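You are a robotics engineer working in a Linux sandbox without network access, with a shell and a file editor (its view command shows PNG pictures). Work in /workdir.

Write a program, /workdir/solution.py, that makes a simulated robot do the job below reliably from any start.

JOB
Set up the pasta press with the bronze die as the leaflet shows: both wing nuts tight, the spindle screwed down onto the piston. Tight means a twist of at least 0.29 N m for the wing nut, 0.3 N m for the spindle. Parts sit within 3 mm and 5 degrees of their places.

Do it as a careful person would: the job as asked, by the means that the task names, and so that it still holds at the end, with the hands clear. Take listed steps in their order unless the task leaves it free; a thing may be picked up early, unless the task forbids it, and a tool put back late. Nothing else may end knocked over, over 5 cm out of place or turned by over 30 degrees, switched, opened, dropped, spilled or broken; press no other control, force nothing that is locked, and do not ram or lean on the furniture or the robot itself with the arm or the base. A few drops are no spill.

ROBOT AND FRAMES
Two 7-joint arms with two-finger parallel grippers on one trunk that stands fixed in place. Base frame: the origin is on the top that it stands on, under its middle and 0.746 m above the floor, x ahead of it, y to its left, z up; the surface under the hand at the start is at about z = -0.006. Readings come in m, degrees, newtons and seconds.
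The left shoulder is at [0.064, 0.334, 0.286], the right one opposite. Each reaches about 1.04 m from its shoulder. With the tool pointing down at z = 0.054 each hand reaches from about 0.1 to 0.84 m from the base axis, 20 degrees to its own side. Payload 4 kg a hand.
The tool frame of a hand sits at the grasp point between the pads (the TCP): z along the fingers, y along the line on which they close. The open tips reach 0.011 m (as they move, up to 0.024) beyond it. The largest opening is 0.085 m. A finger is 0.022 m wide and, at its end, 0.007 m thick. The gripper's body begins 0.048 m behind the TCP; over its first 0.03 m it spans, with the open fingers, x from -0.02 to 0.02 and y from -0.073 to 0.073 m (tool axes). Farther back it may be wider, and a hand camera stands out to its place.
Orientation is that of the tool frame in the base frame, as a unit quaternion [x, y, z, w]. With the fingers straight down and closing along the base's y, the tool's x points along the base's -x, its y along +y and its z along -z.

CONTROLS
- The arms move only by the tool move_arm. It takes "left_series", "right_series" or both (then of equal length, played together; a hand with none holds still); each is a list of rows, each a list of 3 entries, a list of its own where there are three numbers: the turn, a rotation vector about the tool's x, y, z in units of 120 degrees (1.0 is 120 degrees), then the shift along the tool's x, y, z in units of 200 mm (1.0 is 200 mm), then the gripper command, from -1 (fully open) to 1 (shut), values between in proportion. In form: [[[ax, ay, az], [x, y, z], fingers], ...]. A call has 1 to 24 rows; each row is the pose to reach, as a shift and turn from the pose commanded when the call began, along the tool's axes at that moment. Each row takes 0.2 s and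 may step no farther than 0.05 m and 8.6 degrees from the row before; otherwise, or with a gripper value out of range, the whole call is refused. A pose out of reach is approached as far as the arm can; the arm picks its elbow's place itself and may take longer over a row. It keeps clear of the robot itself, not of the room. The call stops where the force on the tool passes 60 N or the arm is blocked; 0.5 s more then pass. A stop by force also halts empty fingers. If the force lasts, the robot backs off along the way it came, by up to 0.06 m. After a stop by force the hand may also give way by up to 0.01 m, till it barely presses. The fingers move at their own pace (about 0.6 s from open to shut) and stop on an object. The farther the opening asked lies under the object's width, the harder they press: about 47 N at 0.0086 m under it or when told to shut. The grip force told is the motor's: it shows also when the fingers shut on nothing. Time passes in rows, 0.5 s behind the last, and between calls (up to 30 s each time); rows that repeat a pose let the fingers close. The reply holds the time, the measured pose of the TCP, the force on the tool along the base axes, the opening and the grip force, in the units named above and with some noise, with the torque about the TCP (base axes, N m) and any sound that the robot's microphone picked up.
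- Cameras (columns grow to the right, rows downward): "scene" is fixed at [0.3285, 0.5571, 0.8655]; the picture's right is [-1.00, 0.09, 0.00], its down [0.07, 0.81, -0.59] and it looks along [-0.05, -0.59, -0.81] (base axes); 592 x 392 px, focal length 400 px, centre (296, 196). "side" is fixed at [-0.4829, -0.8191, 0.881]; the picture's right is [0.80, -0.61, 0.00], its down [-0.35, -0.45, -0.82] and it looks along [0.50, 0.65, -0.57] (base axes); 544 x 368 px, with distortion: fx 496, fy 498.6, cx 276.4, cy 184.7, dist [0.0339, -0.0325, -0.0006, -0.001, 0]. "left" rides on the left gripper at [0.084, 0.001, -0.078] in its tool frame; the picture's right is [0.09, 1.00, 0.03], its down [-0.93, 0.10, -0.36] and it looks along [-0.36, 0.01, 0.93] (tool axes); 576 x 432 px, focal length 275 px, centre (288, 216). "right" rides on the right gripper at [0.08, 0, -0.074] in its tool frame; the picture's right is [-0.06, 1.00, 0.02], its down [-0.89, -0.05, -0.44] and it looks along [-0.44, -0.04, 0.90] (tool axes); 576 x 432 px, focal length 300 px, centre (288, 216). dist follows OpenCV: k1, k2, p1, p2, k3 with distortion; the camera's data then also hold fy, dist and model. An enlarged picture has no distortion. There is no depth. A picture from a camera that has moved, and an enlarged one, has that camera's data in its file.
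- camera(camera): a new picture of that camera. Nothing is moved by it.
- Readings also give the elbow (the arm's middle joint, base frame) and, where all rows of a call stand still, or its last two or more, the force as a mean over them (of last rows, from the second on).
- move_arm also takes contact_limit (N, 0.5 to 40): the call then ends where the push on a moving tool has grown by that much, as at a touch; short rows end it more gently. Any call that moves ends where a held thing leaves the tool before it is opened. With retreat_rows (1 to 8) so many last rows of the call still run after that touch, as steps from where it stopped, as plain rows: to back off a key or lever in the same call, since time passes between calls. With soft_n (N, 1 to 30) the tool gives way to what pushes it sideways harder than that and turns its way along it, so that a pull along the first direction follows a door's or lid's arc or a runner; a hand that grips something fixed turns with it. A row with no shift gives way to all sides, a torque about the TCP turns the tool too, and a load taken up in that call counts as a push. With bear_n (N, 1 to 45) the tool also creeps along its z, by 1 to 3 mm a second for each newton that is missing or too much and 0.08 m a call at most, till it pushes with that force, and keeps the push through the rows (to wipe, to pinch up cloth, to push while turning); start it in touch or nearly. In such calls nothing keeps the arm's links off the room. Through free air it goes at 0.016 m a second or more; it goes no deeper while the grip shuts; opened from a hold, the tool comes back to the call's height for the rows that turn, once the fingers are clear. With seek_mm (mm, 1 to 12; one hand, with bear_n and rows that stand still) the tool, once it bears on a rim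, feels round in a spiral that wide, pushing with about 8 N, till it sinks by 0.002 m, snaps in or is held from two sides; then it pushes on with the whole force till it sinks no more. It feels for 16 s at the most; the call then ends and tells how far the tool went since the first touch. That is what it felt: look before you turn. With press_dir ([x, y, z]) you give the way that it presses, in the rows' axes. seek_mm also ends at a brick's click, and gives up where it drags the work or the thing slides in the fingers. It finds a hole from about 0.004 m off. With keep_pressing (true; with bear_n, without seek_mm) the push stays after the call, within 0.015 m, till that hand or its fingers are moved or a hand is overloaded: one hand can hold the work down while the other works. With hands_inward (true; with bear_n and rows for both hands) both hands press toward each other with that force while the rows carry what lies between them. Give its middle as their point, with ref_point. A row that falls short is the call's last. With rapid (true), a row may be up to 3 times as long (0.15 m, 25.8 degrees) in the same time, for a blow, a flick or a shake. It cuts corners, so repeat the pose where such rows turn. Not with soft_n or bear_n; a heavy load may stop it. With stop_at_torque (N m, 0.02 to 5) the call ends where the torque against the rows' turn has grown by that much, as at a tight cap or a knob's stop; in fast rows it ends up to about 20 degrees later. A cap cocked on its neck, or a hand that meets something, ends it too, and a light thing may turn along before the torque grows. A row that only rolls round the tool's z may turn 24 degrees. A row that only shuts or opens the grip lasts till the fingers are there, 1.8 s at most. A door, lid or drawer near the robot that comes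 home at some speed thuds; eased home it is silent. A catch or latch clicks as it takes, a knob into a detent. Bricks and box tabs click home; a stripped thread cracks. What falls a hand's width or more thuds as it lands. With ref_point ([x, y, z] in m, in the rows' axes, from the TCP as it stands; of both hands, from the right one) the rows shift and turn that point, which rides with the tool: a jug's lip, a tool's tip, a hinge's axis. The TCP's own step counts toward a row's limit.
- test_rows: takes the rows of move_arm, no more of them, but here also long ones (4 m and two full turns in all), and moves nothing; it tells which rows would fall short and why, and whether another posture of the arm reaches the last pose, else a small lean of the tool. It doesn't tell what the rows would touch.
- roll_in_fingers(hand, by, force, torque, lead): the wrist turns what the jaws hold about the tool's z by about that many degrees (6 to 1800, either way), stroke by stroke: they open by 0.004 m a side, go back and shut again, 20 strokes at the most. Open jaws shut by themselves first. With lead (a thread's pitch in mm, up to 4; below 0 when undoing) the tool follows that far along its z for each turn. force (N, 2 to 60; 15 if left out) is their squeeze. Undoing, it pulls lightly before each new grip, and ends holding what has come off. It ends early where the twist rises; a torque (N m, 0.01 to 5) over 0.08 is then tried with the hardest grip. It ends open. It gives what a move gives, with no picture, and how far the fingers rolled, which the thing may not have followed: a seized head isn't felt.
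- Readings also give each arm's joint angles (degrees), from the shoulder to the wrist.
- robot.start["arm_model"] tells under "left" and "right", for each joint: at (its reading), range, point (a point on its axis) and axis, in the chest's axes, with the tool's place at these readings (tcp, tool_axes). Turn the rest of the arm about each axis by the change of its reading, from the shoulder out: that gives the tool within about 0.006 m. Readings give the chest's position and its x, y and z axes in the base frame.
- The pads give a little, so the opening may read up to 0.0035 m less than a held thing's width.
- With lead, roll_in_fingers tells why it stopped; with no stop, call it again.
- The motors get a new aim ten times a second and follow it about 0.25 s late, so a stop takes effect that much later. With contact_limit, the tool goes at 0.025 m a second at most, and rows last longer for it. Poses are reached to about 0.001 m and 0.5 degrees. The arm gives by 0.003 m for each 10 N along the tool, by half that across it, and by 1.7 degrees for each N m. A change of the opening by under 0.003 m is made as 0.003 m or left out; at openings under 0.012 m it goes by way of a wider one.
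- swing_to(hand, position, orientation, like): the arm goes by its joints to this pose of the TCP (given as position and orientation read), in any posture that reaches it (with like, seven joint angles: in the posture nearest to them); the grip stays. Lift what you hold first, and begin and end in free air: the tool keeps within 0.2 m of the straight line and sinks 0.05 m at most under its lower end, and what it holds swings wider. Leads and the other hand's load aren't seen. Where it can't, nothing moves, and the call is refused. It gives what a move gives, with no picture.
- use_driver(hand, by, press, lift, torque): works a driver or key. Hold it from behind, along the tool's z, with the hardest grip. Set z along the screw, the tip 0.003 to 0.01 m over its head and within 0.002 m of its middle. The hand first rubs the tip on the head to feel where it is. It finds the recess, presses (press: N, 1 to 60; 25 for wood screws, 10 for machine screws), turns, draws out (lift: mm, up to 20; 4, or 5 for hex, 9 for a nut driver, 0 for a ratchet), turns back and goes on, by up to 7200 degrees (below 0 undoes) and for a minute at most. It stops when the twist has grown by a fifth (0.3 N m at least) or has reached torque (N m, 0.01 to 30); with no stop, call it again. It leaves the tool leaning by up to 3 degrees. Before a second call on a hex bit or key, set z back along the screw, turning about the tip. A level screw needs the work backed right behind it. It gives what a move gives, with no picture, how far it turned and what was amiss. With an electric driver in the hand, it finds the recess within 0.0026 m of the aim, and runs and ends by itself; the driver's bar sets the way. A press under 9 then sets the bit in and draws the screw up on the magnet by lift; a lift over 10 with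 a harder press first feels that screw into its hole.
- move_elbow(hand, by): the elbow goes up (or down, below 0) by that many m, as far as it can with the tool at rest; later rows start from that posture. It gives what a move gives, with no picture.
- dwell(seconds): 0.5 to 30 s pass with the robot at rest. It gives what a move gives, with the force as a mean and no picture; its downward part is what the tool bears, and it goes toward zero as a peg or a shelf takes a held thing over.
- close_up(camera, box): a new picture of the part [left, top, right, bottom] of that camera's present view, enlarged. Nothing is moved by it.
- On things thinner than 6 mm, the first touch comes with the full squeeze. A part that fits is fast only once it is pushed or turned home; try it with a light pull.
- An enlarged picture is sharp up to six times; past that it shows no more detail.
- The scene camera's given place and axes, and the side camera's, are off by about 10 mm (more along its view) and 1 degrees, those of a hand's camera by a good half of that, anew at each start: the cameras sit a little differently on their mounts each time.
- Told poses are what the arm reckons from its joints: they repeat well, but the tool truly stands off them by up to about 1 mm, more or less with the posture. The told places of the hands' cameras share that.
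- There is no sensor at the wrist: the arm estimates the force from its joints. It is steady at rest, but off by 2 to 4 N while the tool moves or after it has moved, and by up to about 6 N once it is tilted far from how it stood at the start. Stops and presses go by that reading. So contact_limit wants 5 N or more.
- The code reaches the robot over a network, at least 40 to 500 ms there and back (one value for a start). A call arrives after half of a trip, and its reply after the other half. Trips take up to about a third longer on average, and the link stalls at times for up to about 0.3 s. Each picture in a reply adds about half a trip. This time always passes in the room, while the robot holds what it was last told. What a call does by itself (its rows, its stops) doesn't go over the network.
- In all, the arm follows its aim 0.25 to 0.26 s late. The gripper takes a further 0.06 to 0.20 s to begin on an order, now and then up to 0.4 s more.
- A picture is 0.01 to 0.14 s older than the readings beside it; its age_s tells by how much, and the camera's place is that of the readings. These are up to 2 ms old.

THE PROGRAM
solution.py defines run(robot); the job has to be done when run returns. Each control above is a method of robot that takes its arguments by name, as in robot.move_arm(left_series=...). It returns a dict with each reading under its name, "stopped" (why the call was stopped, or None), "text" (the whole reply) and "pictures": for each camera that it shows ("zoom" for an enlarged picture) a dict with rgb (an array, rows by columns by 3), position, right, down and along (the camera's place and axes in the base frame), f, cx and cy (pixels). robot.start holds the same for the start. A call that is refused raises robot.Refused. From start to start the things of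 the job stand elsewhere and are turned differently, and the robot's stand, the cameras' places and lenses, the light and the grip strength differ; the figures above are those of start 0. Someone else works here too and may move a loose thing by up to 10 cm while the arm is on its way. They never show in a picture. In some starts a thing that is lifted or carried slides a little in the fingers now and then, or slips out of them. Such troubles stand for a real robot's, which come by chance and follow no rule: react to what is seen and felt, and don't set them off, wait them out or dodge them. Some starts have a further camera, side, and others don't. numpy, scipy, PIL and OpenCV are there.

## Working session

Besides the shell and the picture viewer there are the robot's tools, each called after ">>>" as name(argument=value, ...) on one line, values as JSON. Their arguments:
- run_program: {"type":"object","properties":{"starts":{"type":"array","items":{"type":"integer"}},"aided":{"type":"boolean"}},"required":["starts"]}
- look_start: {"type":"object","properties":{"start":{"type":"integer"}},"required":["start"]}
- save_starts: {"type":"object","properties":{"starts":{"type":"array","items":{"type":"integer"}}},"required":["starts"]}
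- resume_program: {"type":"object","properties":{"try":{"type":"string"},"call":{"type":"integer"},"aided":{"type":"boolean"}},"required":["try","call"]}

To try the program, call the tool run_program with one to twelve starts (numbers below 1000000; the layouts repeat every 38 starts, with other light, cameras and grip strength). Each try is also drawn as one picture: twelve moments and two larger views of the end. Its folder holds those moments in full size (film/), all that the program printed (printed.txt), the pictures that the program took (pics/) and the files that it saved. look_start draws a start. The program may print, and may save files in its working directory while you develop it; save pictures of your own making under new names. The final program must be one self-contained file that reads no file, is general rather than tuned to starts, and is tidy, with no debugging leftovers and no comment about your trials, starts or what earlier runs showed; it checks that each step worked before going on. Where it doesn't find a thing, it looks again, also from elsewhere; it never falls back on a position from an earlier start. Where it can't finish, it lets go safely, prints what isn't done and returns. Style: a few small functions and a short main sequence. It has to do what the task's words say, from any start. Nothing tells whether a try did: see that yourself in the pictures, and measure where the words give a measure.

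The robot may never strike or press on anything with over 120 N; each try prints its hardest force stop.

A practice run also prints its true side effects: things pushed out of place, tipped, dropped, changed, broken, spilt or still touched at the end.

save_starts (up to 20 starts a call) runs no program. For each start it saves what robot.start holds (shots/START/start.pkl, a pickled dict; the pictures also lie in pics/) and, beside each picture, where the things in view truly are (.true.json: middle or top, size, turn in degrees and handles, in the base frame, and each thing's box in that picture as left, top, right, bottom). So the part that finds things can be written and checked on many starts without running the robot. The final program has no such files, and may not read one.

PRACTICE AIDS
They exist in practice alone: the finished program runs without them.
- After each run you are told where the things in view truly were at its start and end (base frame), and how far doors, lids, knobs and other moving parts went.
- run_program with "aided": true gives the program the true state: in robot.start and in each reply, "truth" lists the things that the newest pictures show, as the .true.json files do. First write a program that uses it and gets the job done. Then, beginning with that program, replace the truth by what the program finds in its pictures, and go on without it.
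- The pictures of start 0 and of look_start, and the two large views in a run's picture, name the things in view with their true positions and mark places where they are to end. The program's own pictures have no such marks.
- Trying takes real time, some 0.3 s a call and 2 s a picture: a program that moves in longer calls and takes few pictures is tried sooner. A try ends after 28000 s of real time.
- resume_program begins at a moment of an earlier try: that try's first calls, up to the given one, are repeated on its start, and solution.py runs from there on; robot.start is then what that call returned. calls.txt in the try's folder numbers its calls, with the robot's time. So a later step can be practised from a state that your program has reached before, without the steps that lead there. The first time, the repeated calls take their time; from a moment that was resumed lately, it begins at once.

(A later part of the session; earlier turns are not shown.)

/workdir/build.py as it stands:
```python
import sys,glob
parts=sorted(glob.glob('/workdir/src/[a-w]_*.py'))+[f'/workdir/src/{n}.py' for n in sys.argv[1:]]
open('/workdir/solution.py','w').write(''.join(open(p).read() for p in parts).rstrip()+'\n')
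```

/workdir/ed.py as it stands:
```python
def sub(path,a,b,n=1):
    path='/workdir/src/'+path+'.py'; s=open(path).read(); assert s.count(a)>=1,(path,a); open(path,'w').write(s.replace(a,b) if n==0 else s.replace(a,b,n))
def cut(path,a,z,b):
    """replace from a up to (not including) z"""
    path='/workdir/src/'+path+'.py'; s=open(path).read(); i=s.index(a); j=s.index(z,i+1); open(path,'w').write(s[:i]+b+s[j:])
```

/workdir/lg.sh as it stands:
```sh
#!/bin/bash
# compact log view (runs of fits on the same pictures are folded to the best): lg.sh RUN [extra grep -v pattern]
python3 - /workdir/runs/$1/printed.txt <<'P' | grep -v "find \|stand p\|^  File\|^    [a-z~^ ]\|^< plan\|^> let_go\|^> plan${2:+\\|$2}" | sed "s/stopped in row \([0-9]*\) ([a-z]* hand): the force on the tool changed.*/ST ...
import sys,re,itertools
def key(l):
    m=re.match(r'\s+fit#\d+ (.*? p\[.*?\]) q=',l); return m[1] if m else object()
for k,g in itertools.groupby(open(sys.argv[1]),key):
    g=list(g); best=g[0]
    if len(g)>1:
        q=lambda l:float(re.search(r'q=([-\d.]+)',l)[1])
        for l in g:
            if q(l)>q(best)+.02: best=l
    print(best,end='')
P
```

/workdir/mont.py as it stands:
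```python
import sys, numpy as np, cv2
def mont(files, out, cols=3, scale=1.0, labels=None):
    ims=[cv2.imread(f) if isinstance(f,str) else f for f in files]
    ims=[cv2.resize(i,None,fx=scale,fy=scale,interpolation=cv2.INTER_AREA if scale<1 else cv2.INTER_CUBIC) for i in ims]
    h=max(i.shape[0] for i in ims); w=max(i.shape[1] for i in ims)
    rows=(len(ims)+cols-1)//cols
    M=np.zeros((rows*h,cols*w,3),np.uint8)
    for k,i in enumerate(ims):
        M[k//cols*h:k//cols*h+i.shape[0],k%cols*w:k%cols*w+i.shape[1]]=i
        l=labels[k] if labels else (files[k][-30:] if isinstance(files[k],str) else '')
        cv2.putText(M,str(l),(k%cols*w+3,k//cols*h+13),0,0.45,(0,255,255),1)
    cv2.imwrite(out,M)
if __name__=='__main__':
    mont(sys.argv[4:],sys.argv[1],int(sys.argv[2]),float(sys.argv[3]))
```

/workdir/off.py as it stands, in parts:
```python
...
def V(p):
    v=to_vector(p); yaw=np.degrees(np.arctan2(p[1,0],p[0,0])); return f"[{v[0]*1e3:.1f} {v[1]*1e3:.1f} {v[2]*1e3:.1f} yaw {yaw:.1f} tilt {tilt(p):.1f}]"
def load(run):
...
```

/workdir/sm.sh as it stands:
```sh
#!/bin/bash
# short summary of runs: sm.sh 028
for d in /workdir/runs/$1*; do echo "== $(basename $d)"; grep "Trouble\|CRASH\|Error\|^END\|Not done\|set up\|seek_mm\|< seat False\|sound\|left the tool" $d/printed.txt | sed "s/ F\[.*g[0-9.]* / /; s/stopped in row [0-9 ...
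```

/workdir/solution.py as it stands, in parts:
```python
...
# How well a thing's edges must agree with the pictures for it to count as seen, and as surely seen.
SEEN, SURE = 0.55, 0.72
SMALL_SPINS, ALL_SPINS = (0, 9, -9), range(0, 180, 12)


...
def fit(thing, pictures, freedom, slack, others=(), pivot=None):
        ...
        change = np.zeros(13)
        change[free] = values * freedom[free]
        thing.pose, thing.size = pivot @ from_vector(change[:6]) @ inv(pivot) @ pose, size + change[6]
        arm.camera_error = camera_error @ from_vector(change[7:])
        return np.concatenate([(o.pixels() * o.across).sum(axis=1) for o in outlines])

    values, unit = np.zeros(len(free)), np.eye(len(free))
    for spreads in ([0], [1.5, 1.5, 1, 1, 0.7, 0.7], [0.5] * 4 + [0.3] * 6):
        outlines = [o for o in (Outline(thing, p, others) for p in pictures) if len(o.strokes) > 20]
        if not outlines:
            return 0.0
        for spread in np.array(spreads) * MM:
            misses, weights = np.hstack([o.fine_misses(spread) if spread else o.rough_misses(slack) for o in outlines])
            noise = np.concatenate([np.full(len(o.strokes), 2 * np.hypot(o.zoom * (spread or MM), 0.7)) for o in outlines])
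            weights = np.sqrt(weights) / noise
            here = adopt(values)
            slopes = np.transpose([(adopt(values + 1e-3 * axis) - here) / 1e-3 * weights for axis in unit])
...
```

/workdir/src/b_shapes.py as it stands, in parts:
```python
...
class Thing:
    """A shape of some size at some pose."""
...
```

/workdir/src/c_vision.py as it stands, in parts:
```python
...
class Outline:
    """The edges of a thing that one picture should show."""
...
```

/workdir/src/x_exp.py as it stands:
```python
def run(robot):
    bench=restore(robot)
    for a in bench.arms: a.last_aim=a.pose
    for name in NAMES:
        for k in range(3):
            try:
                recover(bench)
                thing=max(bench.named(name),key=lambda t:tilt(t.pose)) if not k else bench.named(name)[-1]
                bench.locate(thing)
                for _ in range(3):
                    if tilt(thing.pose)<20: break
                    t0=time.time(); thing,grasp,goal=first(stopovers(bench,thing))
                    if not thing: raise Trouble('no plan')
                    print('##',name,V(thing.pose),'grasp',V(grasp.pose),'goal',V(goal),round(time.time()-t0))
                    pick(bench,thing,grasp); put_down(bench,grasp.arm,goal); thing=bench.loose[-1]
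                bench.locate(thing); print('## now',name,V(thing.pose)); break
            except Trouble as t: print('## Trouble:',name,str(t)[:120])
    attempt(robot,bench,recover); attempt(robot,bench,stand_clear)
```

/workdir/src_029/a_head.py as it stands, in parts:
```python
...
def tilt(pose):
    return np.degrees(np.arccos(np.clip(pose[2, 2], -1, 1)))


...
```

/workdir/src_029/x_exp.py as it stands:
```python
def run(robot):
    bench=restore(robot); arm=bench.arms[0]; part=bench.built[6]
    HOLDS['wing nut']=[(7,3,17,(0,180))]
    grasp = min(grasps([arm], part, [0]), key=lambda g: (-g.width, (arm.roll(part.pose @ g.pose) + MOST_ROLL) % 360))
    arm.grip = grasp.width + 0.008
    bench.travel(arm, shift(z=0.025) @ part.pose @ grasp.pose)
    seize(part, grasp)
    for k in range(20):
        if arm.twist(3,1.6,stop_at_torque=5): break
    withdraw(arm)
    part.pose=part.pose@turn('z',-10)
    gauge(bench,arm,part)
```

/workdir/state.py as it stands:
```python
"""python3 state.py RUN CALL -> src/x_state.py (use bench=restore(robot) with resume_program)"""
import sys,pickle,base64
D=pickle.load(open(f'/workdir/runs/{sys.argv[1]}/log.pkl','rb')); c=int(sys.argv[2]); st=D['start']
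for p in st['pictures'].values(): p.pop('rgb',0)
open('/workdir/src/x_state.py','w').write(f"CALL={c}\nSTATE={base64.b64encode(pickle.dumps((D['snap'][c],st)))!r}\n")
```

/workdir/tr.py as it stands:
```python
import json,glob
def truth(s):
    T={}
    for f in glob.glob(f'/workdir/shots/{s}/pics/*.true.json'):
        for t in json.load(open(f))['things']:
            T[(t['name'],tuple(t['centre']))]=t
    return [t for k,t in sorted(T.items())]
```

```bash
cd /workdir && ./lg.sh $(ls runs | tail -1) "q=0\.[0-4]" | cut -c1-160 | head -80
```

```text
> pick c3 t480 r330 piston[338.1 -43.6 -3.5 y0.0 t0.0] grasp right w13 [0.0 0.0 44.2 y45.0 t180.0]
## Trouble: the piston is no longer where it was
> recover c8 t491 r336 
 fit#24 piston p[13, 14] q=0.90 [113.1 141.7 -3.7 y0.0 t0.0] moved [ 1.2 0.2 -0.2]
> pick c75 t572 r407 piston[113.1 141.7 -3.7 y0.0 t0.0] grasp right w13 [0.0 0.0 44.2 y90.0 t180.0]
 fit#25 piston p[15] q=0.87 [113.7 141.1 -3.9 y0.0 t0.0] moved [ 0.6 -0.6 -0.2]
 fit#26 piston p[16] q=0.83 [113.6 140.9 -4.0 y0.0 t0.0] moved [-0.1 -0.2 -0.1]
 c83 t586 r cl [113.6 140.8 40.2 y90.0 t179.9] F[0.1, 0.0, 1.8] T[0.04, -0.17, 0.24] w25.2 g0.0 
 fit#27 piston p[17] q=0.77 [113.7 140.5 35.6 y-0.2 t0.1] moved [-0.3 -0.4 -0.2]
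> recover c90 t598 r426 
## dropped piston 25 c 90
 fit#30 piston p[18, 19] q=0.88 [94.8 147.2 -4.4 y0.0 t0.0] moved [ 0.1 -0. -0.8]
## truth [([0.095, 0.146, 0.014], 64.0, 0, [-0.003, 0.031])]
## found [0.095 0.147 0.013] [94.8 147.2 -4.4 y0.0 t0.0] c 99
> pick c100 t610 r442 piston[94.8 147.2 -4.4 y0.0 t0.0] grasp right w13 [0.0 0.0 44.2 y90.0 t180.0]
 fit#40 piston p[20] q=0.87 [95.3 146.2 -4.3 y0.0 t0.0] moved [ 0.6 -0.9 0.1]
 fit#41 piston p[21] q=0.82 [95.4 146.2 -4.2 y0.0 t0.0] moved [ 0.1 -0. 0.1]
 c108 t625 r cl [95.4 146.5 39.7 y90.2 t179.9] F[-0.3, 0.0, 0.7] T[0.01, -0.09, 0.05] w25.7 g0.1 
 fit#42 piston p[22] q=0.81 [95.2 146.6 35.9 y-0.0 t0.4] moved [ 0. -0. 0.]
> recover c115 t638 r460 
## dropped piston 45 c 115
 fit#45 piston p[23, 24] q=0.89 [110.1 143.9 -4.5 y0.0 t0.0] moved [ 1.6 0.1 -1. ]
## truth [([0.111, 0.144, 0.014], 124.0, 0, [-0.003, 0.031])]
## found [0.11 0.144 0.012] [110.1 143.9 -4.5 y0.0 t0.0] c 124
> pick c125 t646 r471 piston[110.1 143.9 -4.5 y0.0 t0.0] grasp right w13 [0.0 0.0 44.2 y90.0 t180.0]
 fit#46 piston p[25] q=0.87 [111.1 143.1 -4.4 y0.0 t0.0] moved [ 1. -0.7 0.2]
 fit#47 piston p[26] q=0.82 [111.1 143.2 -4.3 y0.0 t0.0] moved [0. 0. 0.1]
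 c133 t660 r cl [111.5 143.3 39.5 y90.0 t179.7] F[0.6, 1.3, 1.2] T[-0.16, 0.04, 0.1] w25.7 g0.0 
 fit#48 piston p[27] q=0.77 [112.1 143.6 36.3 y0.0 t0.1] moved [0.8 0.1 0.1]
> recover c140 t673 r489 
## dropped piston 55 c 140
 fit#51 piston p[28, 29] q=0.89 [109.9 144.5 -5.2 y0.0 t0.0] moved [ 1. -0.3 -1.7]
## truth [([0.111, 0.144, 0.014], -177.0, 0, [-0.003, 0.031])]
## found [0.11 0.145 0.012] [109.9 144.5 -5.2 y0.0 t0.0] c 149
> pick c150 t682 r501 wing nut[384.1 -262.7 28.1 y170.8 t0.0] grasp right w39 [-0.0 -0.0 33.2 y-90.0 t180.0]
## Trouble: the wing nut is no longer where it was
> recover c155 t693 r506 
 fit#64 wing nut p[31, 32] q=0.71 [401.4 -223.8 26.4 y89.4 t0.0] moved [-0.3 0.7 -2.2]
 fit#77 wing nut p[33] q=0.52 [432.9 -274.8 3.2 y-85.2 t82.8] moved [-1.1 -1.7 -0.4]
 fit#92 wing nut p[34, 35] q=0.67 [409.3 -152.4 3.8 y-77.1 t85.9] moved [-4.1 1.1 0.2]
 fit#114 wing nut p[34, 35] q=0.56 [354.2 -128.4 7.1 y20.9 t115.8] moved [ 7.5 -1.2 -1.2]
 fit#123 wing nut p[38] q=0.87 [347.3 -129.9 7.4 y16.3 t114.1] moved [ 0.6 -2.7 -0.9]
## no plan wing nut 25
## no plan wing nut 45
## no plan wing nut 55
> pick c180 t722 r539 yoke[402.1 -7.6 -3.5 y100.0 t0.0] grasp right w42 [0.0 -0.0 25.3 y-0.0 t180.0]
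## Trouble: the yoke is no longer where it was
> recover c185 t735 r544 
 fit#128 yoke p[40, 41] q=0.78 [391.8 19.2 15.7 y44.2 t91.7] moved [-2.6 -1.8 -1.9]
## no plan yoke 25
## no plan yoke 45
## no plan yoke 55
> pick c201 t764 r568 barrel[476.1 364.4 -3.5 y0.0 t0.0] grasp left w53 [0.0 -0.0 73.6 y-0.0 t180.0]
## Trouble: the barrel is no longer where it was
> recover c206 t770 r572 
 fit#169 barrel p[55, 56] q=0.73 [346.9 286.6 24.4 y144.2 t91.7] moved [-2.2 1.1 -1. ]
## no plan barrel 25
## no plan barrel 45
## no plan barrel 55
## last call 274
END c274 t851 r640 cpu58 mem280
```

```bash
cd /workdir && sed -i "s/p\['rgb'\]=p\['rgb'\]\[::40,::40\]/p.pop('rgb',0)/" state.py && python3 off.py 038_start16 64 77 92 114 123; grep -n "find wing" runs/038_start16/printed.txt | head -30
```

```text
100:   find wing nut 0.26 [404.8 -156.6 -3.5 yaw 100.0 tilt 0.0] 0.2s
101:   find wing nut 0.21 [357.8 -310.4 8.8 yaw 120.0 tilt 121.0] 0.1s
102:   find wing nut 0.35 [434.0 -273.1 4.5 yaw -84.0 tilt 90.0] 0.1s
103:   find wing nut 0.61 [401.7 -224.6 28.6 yaw 88.0 tilt 0.0] 0.2s
125:   find wing nut 0.29 [408.8 -163.7 -3.5 yaw 96.0 tilt 0.0] 0.2s
126:   find wing nut 0.22 [346.9 -127.2 8.8 yaw 24.0 tilt 121.0] 0.1s
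127:   find wing nut 0.39 [413.3 -153.5 4.5 yaw -84.0 tilt 90.0] 0.1s
128:   find wing nut 0.37 [374.8 -173.0 28.6 yaw 100.0 tilt 0.0] 0.2s
```

View /workdir/v/a.png

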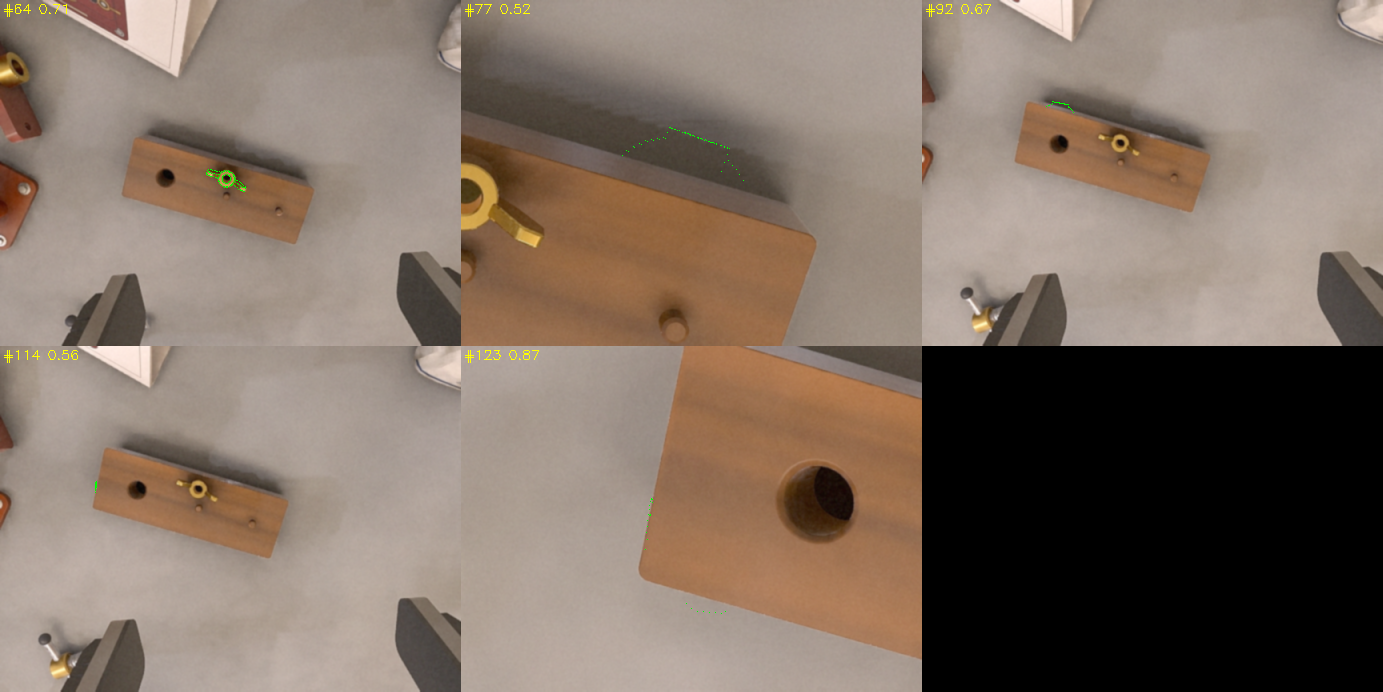

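```bash
cd /workdir && cat > t_n.py <<'E'
from off import *
import collections
R=collections.defaultdict(list)
for run in ['032_start12','032_start17','031_start3','037_start16','038_start16']:
    arms,P=load(run); done=set()
    for i,f in enumerate(load.fits):
        key=(f['out'][0],tuple(f['pics']),round(tilt(f['out'][1])/45))
        if f['q']<.55 or key in done: continue
        done.add(key); t=Thing(*f['out'])
        n=[len(Outline(t,P[k],[Thing(*o) for o in f['others']]).strokes) for k in f['pics']]
        R[t.name].append(max(n))
        if max(n)<100: print(run,i,t.name,n,round(f['q'],2),V(t.pose))
for k,v in R.items(): print(k,sorted(v)[:10])
E
OMP_NUM_THREADS=1 python3 t_n.py
```

```text
038_start16 85 wing nut [16, 75] 0.56 [410.1 -153.3 4.2 yaw -84.0 tilt 88.1]
038_start16 110 wing nut [71, 6] 0.55 [352.4 -129.4 7.9 yaw 12.5 tilt 114.0]
038_start16 115 wing nut [24] 0.6 [346.4 -130.4 7.9 yaw 16.1 tilt 116.2]
038_start16 117 wing nut [35] 0.83 [348.8 -129.0 6.9 yaw 9.9 tilt 111.6]
stand [178, 261, 267, 296, 308, 312, 319, 322, 339, 341]
wing nut [24, 35, 71, 75, 159, 166, 167, 168, 168, 169]
bronze die [134, 137, 143, 146, 147, 147, 147, 148, 148, 148]
barrel [259, 261, 265, 267, 295, 299, 301, 322, 333, 334]
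piston [133, 147, 147, 154, 154, 157, 157, 158, 161, 167]
yoke [195, 198, 206, 227, 227, 227, 229, 229, 229, 231]
spindle [211, 214, 217, 222, 222, 224, 225, 226, 226, 226]
```

```bash
cd /workdir && python3 - <<'E'
from ed import *
sub('c_vision','if len(o.strokes) > 20]','if len(o.strokes) > FEWEST_STROKES]')
sub('c_vision','SEEN, SURE = 0.55, 0.72\n','SEEN, SURE = 0.55, 0.72\nFEWEST_STROKES = 90\n')
E
python3 state.py 037_start16 316 && echo "NAMES=('wing nut','yoke','barrel')" >> src/x_state.py && python3 build.py x_state x_exp dev && python3 -m py_compile solution.py && echo built
```

```text
built
```

>>> resume_program(try="037_start16", call=316, aided=true)

```text
start 16: the program ran to its end; ended at 781 s after 183 calls; force stops 0; side effects: press barrel was dropped, not set down; press yoke was dropped, not set down; press piston was dropped, not set down; picture: runs/039_start16/film.png
truly, at the start (base frame, m): bronze die middle [0.226, 0.265, 0.003], turned 132.0 degrees; loaded barrel middle [0.475, 0.365, 0.033], turned 138.0 degrees; piston middle [0.337, -0.045, 0.014], turned 21.0 degrees; yoke middle [0.4, -0.008, 0.011], turned 101.0 degrees; wing nut middle [0.401, -0.224, 0.04], turned -90.0 degrees; wing nut middle [0.382, -0.262, 0.04], turned -9.0 degrees; spindle middle [0.171, -0.187, 0.007], turned -135.0 degrees; leaflet middle [0.586, 0.076, 0.139], turned -94.0 degrees; steel ribbon die middle [0.393, 0.185, 0.003], turned -83.0 degrees; parts block middle [0.382, -0.222, 0.017], turned -82.0 degrees
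truly, at the end (base frame, m): bronze die middle [0.226, 0.265, 0.003], turned 132.0 degrees; loaded barrel middle [0.43, 0.12, 0.033], turned 97.0 degrees; piston middle [0.114, 0.141, 0.014], turned 123.0 degrees; yoke middle [0.411, -0.003, 0.011], turned 31.0 degrees; wing nut middle [0.401, -0.224, 0.04], turned -90.0 degrees; wing nut middle [0.246, -0.296, 0.008], turned 131.0 degrees; spindle middle [0.171, -0.187, 0.007], turned -135.0 degrees; flour bag middle [0.624, -0.409, 0.102]; flour bag middle [0.582, -0.565, 0.102]; parts block middle [0.382, -0.222, 0.017], turned -82.0 degrees
```

```bash
cd /workdir && ./lg.sh $(ls runs | tail -1) "q=0\.[0-4]" | cut -c1-160 | head -80
```

```text
> recover c316 t0 r0 
 fit#0 wing nut p[0, 1] q=0.67 [461.4 192.6 4.2 y-175.8 t88.0] moved [-0. 0.2 -0.3]
## wing nut [461.4 192.6 4.2 y-175.8 t88.0] grasp [-2.8 20.0 17.7 y-82.0 t105.0] goal [242.4 -297.6 -0.5 y-52.4 t22.0] 4
> pick c333 t490 r31 wing nut[461.4 192.6 4.2 y-175.8 t88.0] grasp left w39 [-2.8 20.0 17.7 y-82.0 t105.0]
 fit#96 wing nut p[7] q=0.84 [461.6 192.7 4.7 y-177.2 t88.9] moved [0.1 0.1 0.5]
 fit#105 wing nut p[8] q=0.86 [461.4 193.4 5.1 y-176.6 t89.0] moved [-0.2 0.6 0.4]
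 c342 t518 l cl [458.9 210.7 25.2 y92.7 t165.4] F[-0.8, 0.5, 2.0] T[0.08, 0.22, 0.02] w51.2 g0.1 
 fit#114 wing nut p[9] q=0.87 [461.8 193.7 44.9 y-176.6 t89.1] moved [ 0.3 -0. -0.2]
> put_down c345 t521 r44 [242.4 -297.6 -0.5 y-52.4 t22.0]
 fit#123 wing nut p[10] q=0.90 [243.0 -297.9 23.9 y-52.3 t22.4] moved [ 0.4 -0.2 -0.2]
 fit#132 wing nut p[11] q=0.90 [243.3 -297.6 4.8 y-52.4 t22.1] moved [-0.1 -0.2 0.5]
 c354 t538 l cl [252.2 -289.3 24.6 y-134.9 t126.7] F[-1.7, -1.7, 2.5] T[0.39, -0.15, 0.14] w39.6 g48.5 STOP9
< let_go wing nut[243.8 -298.3 0.8 y-52.4 t22.0]
 SHORT c361 left want [380.0 494.4 380.0 y-90.0 t180.0] is [379.9 493.4 381.9 y-90.2 t179.9] q[-53. 8. -30. 86. 4. 88. 113.] model[-27. 6. 0. 86. 0. 88. 117.] F
 fit#141 wing nut p[12, 13] q=0.73 [248.0 -295.3 -4.8 y130.9 t0.0] moved [ 0.9 -0.4 -1.3]
 fit#150 wing nut p[15, 16] q=0.74 [247.8 -295.2 -4.6 y130.7 t0.0] moved [-0.2 0.1 -1.1]
## now wing nut [247.8 -295.2 -4.6 y130.7 t0.0]
> recover c381 t577 r87 
 fit#159 yoke p[18, 19] q=0.75 [392.9 17.9 17.5 y44.1 t89.9] moved [-0.9 -1.6 0.2]
## yoke [392.9 17.9 17.5 y44.1 t89.9] grasp [0.2 17.5 30.2 y-90.8 t105.0] goal [407.8 3.7 4.3 y30.7 t22.0] 7
> pick c401 t614 r115 yoke[392.9 17.9 17.5 y44.1 t89.9] grasp right w28 [0.2 17.5 30.2 y-90.8 t105.0]
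 fit#195 yoke p[21] q=0.85 [392.8 18.4 17.8 y44.1 t90.1] moved [-0.1 0.5 0.3]
 fit#204 yoke p[22] q=0.84 [392.8 18.4 17.7 y44.0 t90.1] moved [ 0. -0. -0.1]
 c409 t628 r cl [413.1 -2.9 35.9 y-46.0 t164.6] F[-0.6, 0.3, 0.2] T[-0.15, -0.18, 0.13] w40.8 g0.0 
 c410 t629 r cl [413.3 -3.0 36.0 y-46.0 t164.6] F[-0.6, 0.3, 0.2] T[-0.14, -0.16, 0.13] w40.8 g0.1 
 c411 t630 r cl [413.3 -3.0 36.0 y-46.0 t164.6] F[-0.6, 0.3, 0.2] T[-0.14, -0.17, 0.14] w40.8 g0.1 
 fit#213 yoke p[23] q=0.86 [391.5 17.8 57.6 y44.0 t89.9] moved [-0.8 -0.2 -0.1]
> put_down c414 t633 r131 [407.8 3.7 4.3 y30.7 t22.0]
 fit#222 yoke p[24] q=0.87 [407.8 3.5 29.8 y30.5 t21.1] moved [ 0.3 -0.1 -0.3]
 fit#231 yoke p[25] q=0.88 [406.9 3.5 9.6 y30.5 t21.8] moved [-0.2 -0. 0.4]
 c420 t644 r cl [405.0 7.9 39.8 y-59.6 t128.0] F[0.8, 0.9, -1.3] T[0.1, 0.35, -0.55] w28.4 g49.8 STOP8
< let_go yoke[407.3 3.7 5.0 y30.5 t21.6]
 fit#240 yoke p[26, 27] q=0.92 [411.8 -3.0 -3.5 y30.6 t0.0] moved [ 0.3 -0.3 0. ]
 fit#243 yoke p[28, 29] q=0.91 [411.4 -2.1 -3.5 y30.3 t0.0] moved [-0.4 -0.6 0. ]
## now yoke [411.4 -2.1 -3.5 y30.3 t0.0]
> recover c448 t688 r175 
 fit#246 barrel p[30, 31] q=0.63 [346.8 286.6 24.8 y144.1 t91.6] moved [ 0.5 -0.4 -0.7]
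## barrel [346.8 286.6 24.8 y144.1 t91.6] grasp [0.7 9.4 49.2 y-94.2 t125.0] goal [430.0 120.0 -3.5 y154.2 t0.0] 2
> pick c466 t705 r226 barrel[346.8 286.6 24.8 y144.1 t91.6] grasp left w51 [0.7 9.4 49.2 y-94.2 t125.0]
 fit#347 barrel p[38] q=0.88 [346.4 286.9 25.4 y144.4 t92.1] moved [-0.4 0.3 0.6]
 fit#356 barrel p[39] q=0.91 [346.4 286.7 25.6 y144.5 t92.2] moved [ 0. -0.2 0.3]
 c474 t741 l cl [375.4 326.8 33.8 y53.1 t142.9] F[-1.9, -0.5, 1.4] T[0.27, -0.36, 0.16] w63.2 g0.2 
 fit#365 barrel p[40] q=0.89 [347.2 286.2 66.5 y144.2 t92.1] moved [ 0.2 -0.5 0.1]
> put_down c477 t744 r246 [430.0 120.0 -3.5 y154.2 t0.0]
 fit#368 barrel p[41] q=0.92 [430.6 120.0 22.1 y154.1 t0.3] moved [0.2 0.1 0.3]
 fit#371 barrel p[42] q=0.92 [430.9 119.3 2.0 y154.2 t0.2] moved [ 0. -0.3 -0.1]
 c483 t754 l cl [425.1 111.6 46.1 y59.7 t125.0] F[1.1, -0.6, -3.3] T[0.02, 0.18, 0.42] w52.0 g56.1 STOP8
< let_go barrel[430.4 119.9 -3.5 y154.1 t0.3]
 fit#374 barrel p[43, 44] q=0.91 [430.8 120.1 -3.7 y0.0 t0.0] moved [ 0.4 0.2 -0.1]
## now barrel [430.8 120.1 -3.7 y0.0 t0.0]
> recover c496 t775 r279 
END c499 t781 r283 cpu64 mem215
```

```bash
cd /workdir; cp src/x_exp.py src/x_topple.py; python3 build.py dev && python3 -m py_compile solution.py && echo built
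```

```text
built
```

>>> run_program(starts=[13,14,15,0,1,2,4,6])

```text
start 13: the program ran to its end; ended at 1543 s after 855 calls; force stops 0; side effects: none; picture: runs/040_start13/film.png
truly, at the start (base frame, m): bronze die middle [0.298, 0.335, -0.003], turned -44.0 degrees; loaded barrel middle [0.039, 0.151, 0.026], turned 129.0 degrees; piston middle [0.313, 0.096, 0.007], turned 103.0 degrees; yoke middle [0.396, -0.095, 0.004], turned -147.0 degrees; wing nut middle [0.365, -0.247, 0.033], turned 40.0 degrees; wing nut middle [0.345, -0.313, 0.033], turned -41.0 degrees; spindle middle [0.24, -0.179, 0.0], turned -112.0 degrees; steel ribbon die middle [0.34, 0.208, -0.003], turned -34.0 degrees; parts block middle [0.383, -0.245, 0.01], turned -106.0 degrees; leaflet middle [0.631, 0.019, 0.116], turned -95.0 degrees
truly, at the end (base frame, m): bronze die middle [0.297, -0.007, 0.045], turned -74.0 degrees; loaded barrel middle [0.298, -0.007, 0.08], turned 99.0 degrees; piston middle [0.298, -0.008, 0.11], turned 103.0 degrees; yoke middle [0.297, -0.007, 0.13], turned -91.0 degrees; wing nut middle [0.298, 0.046, 0.138], turned 6.0 degrees; wing nut middle [0.297, -0.06, 0.138], turned 120.0 degrees; spindle middle [0.297, -0.007, 0.171], turned 115.0 degrees; flour bag middle [0.651, -0.407, 0.096]; parts block middle [0.383, -0.245, 0.01], turned -106.0 degrees; flour bag middle [0.687, -0.545, 0.096]

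start 14: the program ran to its end; ended at 1781 s after 895 calls; force stops 0; side effects: none; picture: runs/040_start14/film.png
truly, at the start (base frame, m): bronze die middle [0.039, 0.154, 0.006], turned 167.0 degrees; loaded barrel middle [0.112, -0.005, 0.035], turned -112.0 degrees; piston middle [0.162, 0.111, 0.016], turned 172.0 degrees; yoke middle [0.169, -0.122, 0.014], turned -70.0 degrees; wing nut middle [0.328, -0.188, 0.042], turned -69.0 degrees; wing nut middle [0.294, -0.263, 0.042], turned -56.0 degrees; spindle middle [0.334, 0.13, 0.01], turned -166.0 degrees; leaflet middle [0.553, 0.136, 0.132], turned -79.0 degrees; steel ribbon die middle [0.309, 0.253, 0.006], turned -64.0 degrees; parts block middle [0.323, -0.191, 0.019], turned -116.0 degrees
truly, at the end (base frame, m): bronze die middle [0.239, 0.017, 0.054], turned 126.0 degrees; loaded barrel middle [0.24, 0.017, 0.088], turned -152.0 degrees; piston middle [0.24, 0.018, 0.119], turned 147.0 degrees; yoke middle [0.239, 0.017, 0.138], turned -85.0 degrees; wing nut middle [0.235, 0.07, 0.147], turned 149.0 degrees; wing nut middle [0.244, -0.036, 0.146], turned 44.0 degrees; spindle middle [0.239, 0.017, 0.179], turned 106.0 degrees; flour bag middle [0.646, -0.371, 0.105]; flour bag middle [0.679, -0.507, 0.105]; parts block middle [0.323, -0.191, 0.019], turned -116.0 degrees

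start 15: the program ran to its end; ended at 1520 s after 1072 calls; force stops 0; side effects: none; picture: runs/040_start15/film.png
truly, at the start (base frame, m): bronze die middle [0.405, 0.001, 0.002], turned -31.0 degrees; loaded barrel middle [0.304, 0.269, 0.032], turned -168.0 degrees; piston middle [0.473, 0.266, 0.013], turned 164.0 degrees; yoke middle [0.152, -0.205, 0.01], turned -133.0 degrees; wing nut middle [0.393, -0.293, 0.039], turned -124.0 degrees; wing nut middle [0.429, -0.328, 0.039], turned 179.0 degrees; spindle middle [0.285, -0.255, 0.006], turned 100.0 degrees; steel ribbon die middle [0.398, 0.105, 0.002], turned -140.0 degrees; parts block middle [0.414, -0.283, 0.016], turned -90.0 degrees; leaflet middle [0.615, -0.071, 0.13], turned -88.0 degrees
truly, at the end (base frame, m): bronze die middle [0.405, 0.001, 0.002], turned -31.0 degrees; loaded barrel middle [0.304, 0.269, 0.032], turned -168.0 degrees; piston middle [0.473, 0.266, 0.013], turned 164.0 degrees; yoke middle [0.152, -0.205, 0.01], turned -133.0 degrees; wing nut middle [0.393, -0.293, 0.039], turned -124.0 degrees; wing nut middle [0.429, -0.328, 0.039], turned 179.0 degrees; spindle middle [0.285, -0.255, 0.006], turned 100.0 degrees; flour bag middle [0.604, -0.639, 0.095]; flour bag middle [0.661, -0.483, 0.095]; parts block middle [0.414, -0.283, 0.016], turned -90.0 degrees

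start 0: the program ran to its end; ended at 2051 s after 1020 calls; force stops 0; side effects: none; picture: runs/040_start0/film.png
truly, at the start (base frame, m): bronze die middle [0.089, 0.075, 0.001], turned 174.0 degrees; loaded barrel middle [0.406, 0.305, 0.03], turned 147.0 degrees; piston middle [0.391, 0.14, 0.011], turned 81.0 degrees; yoke middle [0.38, -0.106, 0.008], turned -52.0 degrees; wing nut middle [0.248, -0.236, 0.037], turned -178.0 degrees; wing nut middle [0.243, -0.284, 0.037], turned 12.0 degrees; spindle middle [0.173, -0.332, 0.004], turned 64.0 degrees; flour bag middle [0.552, -0.428, 0.093]; leaflet middle [0.588, 0.045, 0.12], turned -100.0 degrees; flour bag middle [0.565, -0.576, 0.093]; parts block middle [0.245, -0.209, 0.014], turned -75.0 degrees; steel ribbon die middle [0.377, 0.222, 0.001], turned -55.0 degrees
truly, at the end (base frame, m): bronze die middle [0.253, 0.061, 0.049], turned 123.0 degrees; loaded barrel middle [0.253, 0.061, 0.084], turned 106.0 degrees; piston middle [0.253, 0.06, 0.114], turned 60.0 degrees; yoke middle [0.253, 0.061, 0.134], turned 84.0 degrees; wing nut middle [0.259, 0.114, 0.142], turned -49.0 degrees; wing nut middle [0.248, 0.008, 0.142], turned 16.0 degrees; spindle middle [0.253, 0.061, 0.175], turned -68.0 degrees; flour bag middle [0.552, -0.428, 0.093]; flour bag middle [0.565, -0.576, 0.093]; parts block middle [0.245, -0.209, 0.014], turned -75.0 degrees

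start 1: the program ran to its end; ended at 1642 s after 800 calls; force stops 0; side effects: none; picture: runs/040_start1/film.png
truly, at the start (base frame, m): bronze die middle [0.419, -0.081, 0.006], turned 151.0 degrees; loaded barrel middle [0.399, 0.246, 0.037], turned -69.0 degrees; piston middle [0.156, -0.075, 0.017], turned -129.0 degrees; yoke middle [0.047, -0.136, 0.014], turned 173.0 degrees; wing nut middle [0.268, -0.397, 0.045], turned 45.0 degrees; wing nut middle [0.267, -0.447, 0.045], turned -50.0 degrees; spindle middle [0.382, -0.299, 0.044], turned -92.0 degrees; leaflet middle [0.601, -0.046, 0.136], turned -101.0 degrees; flour bag middle [0.58, -0.698, 0.104], turned -133.0 degrees; flour bag middle [0.583, -0.535, 0.104], turned -62.0 degrees; steel ribbon die middle [0.338, 0.075, 0.006], turned -90.0 degrees; parts block middle [0.276, -0.362, 0.02], turned -94.0 degrees; almond biscuit bag middle [0.577, -0.957, 0.1], turned -102.0 degrees
truly, at the end (base frame, m): bronze die middle [0.493, 0.002, 0.006], turned 101.0 degrees; loaded barrel middle [0.399, 0.246, 0.037], turned -69.0 degrees; piston middle [0.156, -0.075, 0.017], turned -129.0 degrees; yoke middle [0.047, -0.136, 0.014], turned 173.0 degrees; wing nut middle [0.268, -0.397, 0.045], turned 45.0 degrees; wing nut middle [0.267, -0.447, 0.045], turned -50.0 degrees; spindle middle [0.382, -0.299, 0.044], turned -92.0 degrees; flour bag middle [0.583, -0.535, 0.104], turned -62.0 degrees; flour bag middle [0.58, -0.698, 0.104], turned -133.0 degrees; parts block middle [0.276, -0.362, 0.02], turned -94.0 degrees

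start 2: the program ran to its end; ended at 1607 s after 891 calls; force stops 0; side effects: none; picture: runs/040_start2/film.png
truly, at the start (base frame, m): bronze die middle [0.264, 0.282, -0.002], turned -136.0 degrees; loaded barrel middle [0.061, 0.205, 0.029], turned -78.0 degrees; piston middle [0.387, 0.115, 0.009], turned -56.0 degrees; yoke middle [0.319, -0.349, 0.006], turned -121.0 degrees; wing nut middle [0.43, -0.288, 0.036], turned 149.0 degrees; wing nut middle [0.431, -0.353, 0.036], turned 48.0 degrees; spindle middle [0.291, -0.145, 0.002], turned -90.0 degrees; leaflet middle [0.564, 0.093, 0.119], turned -82.0 degrees; parts block middle [0.434, -0.263, 0.012], turned -83.0 degrees; steel ribbon die middle [0.359, 0.246, -0.002], turned -126.0 degrees
truly, at the end (base frame, m): bronze die middle [0.298, 0.015, 0.049], turned -162.0 degrees; loaded barrel middle [0.298, 0.015, 0.085], turned 16.0 degrees; piston middle [0.298, 0.014, 0.117], turned -83.0 degrees; yoke middle [0.298, 0.016, 0.138], turned 94.0 degrees; wing nut middle [0.294, 0.071, 0.147], turned -9.0 degrees; wing nut middle [0.301, -0.041, 0.146], turned -22.0 degrees; spindle middle [0.298, 0.016, 0.181], turned 7.0 degrees; parts block middle [0.434, -0.263, 0.012], turned -83.0 degrees; steel ribbon die middle [0.359, 0.246, -0.002], turned -126.0 degrees

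start 4: the program ran to its end; ended at 1609 s after 842 calls; force stops 0; side effects: none; picture: runs/040_start4/film.png
truly, at the start (base frame, m): bronze die middle [0.395, 0.077, 0.004], turned -78.0 degrees; loaded barrel middle [0.28, 0.335, 0.035], turned -153.0 degrees; piston middle [0.073, 0.199, 0.015], turned -35.0 degrees; yoke middle [0.09, -0.14, 0.012], turned 88.0 degrees; wing nut middle [0.383, -0.196, 0.043], turned 125.0 degrees; wing nut middle [0.385, -0.257, 0.043], turned -23.0 degrees; spindle middle [0.334, -0.081, 0.042], turned -64.0 degrees; steel ribbon die middle [0.394, 0.267, 0.004], turned -120.0 degrees; parts block middle [0.38, -0.186, 0.018], turned -72.0 degrees; leaflet middle [0.593, 0.011, 0.123], turned -88.0 degrees
truly, at the end (base frame, m): bronze die middle [0.281, 0.099, 0.055], turned -96.0 degrees; loaded barrel middle [0.282, 0.099, 0.092], turned -170.0 degrees; piston middle [0.282, 0.1, 0.124], turned -7.0 degrees; yoke middle [0.281, 0.099, 0.145], turned 87.0 degrees; wing nut middle [0.284, 0.155, 0.154], turned -146.0 degrees; wing nut middle [0.278, 0.043, 0.153], turned -49.0 degrees; spindle middle [0.281, 0.099, 0.188], turned -136.0 degrees; flour bag middle [0.613, -0.322, 0.088]; flour bag middle [0.613, -0.461, 0.088]; parts block middle [0.38, -0.186, 0.018], turned -72.0 degrees

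start 6: the program ran to its end; ended at 1667 s after 913 calls; force stops 0; side effects: none; picture: runs/040_start6/film.png
truly, at the start (base frame, m): bronze die middle [0.107, 0.144, 0.007], turned -86.0 degrees; loaded barrel middle [0.382, 0.041, 0.039], turned -177.0 degrees; piston middle [0.261, 0.357, 0.018], turned 72.0 degrees; yoke middle [0.159, -0.281, 0.015], turned 111.0 degrees; wing nut middle [0.359, -0.166, 0.046], turned 123.0 degrees; wing nut middle [0.349, -0.213, 0.046], turned 65.0 degrees; spindle middle [0.292, -0.22, 0.046], turned 89.0 degrees; leaflet middle [0.549, 0.167, 0.126], turned -92.0 degrees; parts block middle [0.373, -0.163, 0.021], turned -94.0 degrees; flour bag middle [0.61, -0.335, 0.101]; steel ribbon die middle [0.301, 0.208, 0.007], turned -108.0 degrees
truly, at the end (base frame, m): bronze die middle [0.237, 0.076, 0.059], turned -128.0 degrees; loaded barrel middle [0.237, 0.076, 0.096], turned 147.0 degrees; piston middle [0.238, 0.076, 0.128], turned 97.0 degrees; yoke middle [0.238, 0.076, 0.15], turned -87.0 degrees; wing nut middle [0.235, 0.133, 0.158], turned 143.0 degrees; wing nut middle [0.24, 0.019, 0.158], turned 61.0 degrees; spindle middle [0.238, 0.076, 0.193], turned 164.0 degrees; flour bag middle [0.61, -0.335, 0.101]; flour bag middle [0.622, -0.493, 0.101]; parts block middle [0.373, -0.164, 0.021], turned -94.0 degrees
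```

```bash
cd /workdir && ./sm.sh 040
```

```text
== 040_start0
Trouble: the bronze die is no longer where it was
   c196 t294 l {} [405.2 305.7 106.8 yaw -0.1 tilt 179.7] left the tool; the commanded pose is now the  
Trouble: the left arm stopped:  the held thing left the tool; the commanded pose is now the measured one
   c291 t445 r {} [342.5 -35.6 183.3 yaw 0.2 tilt 179.4] left the tool; the commanded pose is now th {'heard': 'thud'}
Trouble: the right arm stopped:  the held thing left the tool; the commanded pose is now the measured one
Trouble: the spindle is no longer where it was
The press is set up.
END c1020 t2050 r1898 cpu186 mem277
6.39 2.79 0.85 0.49 6.22 2.70 0.91 0.30 -0.38 0.42 0.13 14.58 4.67 1.19 0.47 
bronze die [ 0.3 -0.1 51.3] 0.1;barrel [ 0.2 0.2 55.7] 0.1;piston [ -1.2 -0.2 108. ] 0.2;yoke [ 0.4 -0.3 132.3] 0.3;wing nut [ 55.8 -0. 144.4] 0.0;wing nut [-56.2 -0.1 144.1] 0.0;spindle [ 0.2 -0.3 144.8] 0.0;
== 040_start1
Trouble: the bronze die is no longer where it was
Trouble: the bronze die cannot be gripped
   c488 t955 r {} [491.2 0.3 64.3 yaw 30.3 tilt 179.5] left the tool; the commanded pose is now the 
Trouble: the right arm stopped:  the held thing left the tool; the commanded pose is now the measured one
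   c598 t1202 l {} [492.2 -1.0 66.1 yaw -30.4 tilt 179.7] left the tool; the commanded pose is now the  
Trouble: the left arm stopped:  the held thing left the tool; the commanded pose is now the measured one
   c698 t1428 r {} [490.5 -0.6 66.8 yaw 30.0 tilt 179.6] left the tool; the commanded pose is now the 
Trouble: the right arm stopped:  the held thing left the tool; the commanded pose is now the measured one
   c795 t1633 l {} [492.2 -0.3 66.4 yaw -45.2 tilt 179.5] left the tool; the commanded pose is now the  
Trouble: the left arm stopped:  the held thing left the tool; the commanded pose is now the measured one
Not done: put in the bronze die; put on the barrel; push in the piston; put on the yoke; start the first wing nut; run down the first wing nut; start 
END c800 t1642 r1785 cpu683 mem258


== 040_start13
Trouble: the yoke is no longer where it was
The press is set up.
END c855 t1542 r1467 cpu132 mem269
5.93 2.69 1.01 0.43 5.68 2.74 0.84 0.40 -0.24 0.46 0.09 12.98 4.27 1.33 0.84 
bronze die [ 0.4 -0.4 51.6] 0.1;barrel [ 0.7 -0.3 56.8] 0.2;piston [ -1.1 -0.9 108.4] 0.0;yoke [ 0.3 -0.8 132.6] 0.2;wing nut [ 55.9 -0.3 144.6] 0.0;wing nut [-56. -0.9 144.8] 0.0;spindle [ 0.2 -0.8 145.4] 0.0;
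== 040_start14
Trouble: the spindle is no longer where it was
The press is set up.
END c895 t1781 r1719 cpu182 mem277
6.27 2.70 0.56 6.04 2.78 1.01 0.47 -0.42 0.39 -0.02 10.78 3.76 1.42 0.71 
bronze die [ 0.2 -0.3 50.9] 0.2;barrel [-0.9 -0. 56. ] 0.1;piston [ 1.3 -0.8 108.3] 0.4;yoke [ -0.1 -0.4 132.2] 0.3;wing nut [ 56.1 0. 144.6] 0.0;wing nut [-56.3 -0.3 144.1] 0.0;spindle [ -0.2 -0.3 145. ] 0.0;
== 040_start15
Trouble: the wing nut was not found
Trouble: the bronze die cannot be gripped
Trouble: the bronze die was not found
Trouble: the bronze die was not found
Trouble: the bronze die was not found
Trouble: the bronze die was not found
Trouble: the bronze die was not found
Not done: put in the bronze die; put on the barrel; push in the piston; put on the yoke; start the first wing nut; run down the first wing nut; start 
END c1072 t1520 r1340 cpu271 mem776


== 040_start2
Trouble: the wing nut cannot be gripped
The press is set up.
END c891 t1607 r1604 cpu144 mem269
6.14 2.74 0.81 0.14 5.93 2.57 0.72 0.48 -0.25 0.28 -0.19 16.44 5.33 0.93 0.99 
bronze die [ 0.3 -0.1 50.9] 0.2;barrel [ 0.1 -0.4 55.8] 0.1;piston [ -1.2 -0.6 108.3] 0.3;yoke [ 0.4 -0.2 132.1] 0.1;wing nut [ 56.2 0. 144.4] 0.0;wing nut [-56.2 0.1 144.2] 0.0;spindle [ 0.6 -0.2 145.1] 0.0;
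== 040_start4
The press is set up.
END c842 t1609 r1586 cpu131 mem266
6.46 3.02 0.71 0.22 6.35 2.80 1.15 0.47 -0.03 0.24 -0.05 12.81 3.67 1.10 1.08 
bronze die [-0.1 -0.5 51. ] 0.0;barrel [ 0.7 -0.4 56.1] 0.2;piston [ 0.6 -0.6 108.1] 0.1;yoke [ 0.3 -0. 131.1] 0.2;wing nut [ 55.9 -0.4 143.7] 0.0;wing nut [-56.1 -0.3 143.6] 0.0;spindle [ 0.1 -0.1 144.1] 0.0;
== 040_start6
Trouble: the barrel is no longer where it was
The press is set up.
END c913 t1667 r1629 cpu143 mem264
8.32 3.36 0.80 0.48 8.17 3.48 1.37 0.57 -0.35 0.51 0.07 14.59 3.98 0.92 0.71 
bronze die [ 0.2 -0.3 51.2] 0.2;barrel [-0.5 -0.2 56.1] 0.1;piston [ 0.2 -0.5 108.2] 0.3;yoke [ 0.5 -0.2 132.4] 0.2;wing nut [ 56. 0.1 144.5] 0.0;wing nut [-56.1 -0. 144.3] 0.0;spindle [ 0.3 -0.3 145.1] 0.0;
```

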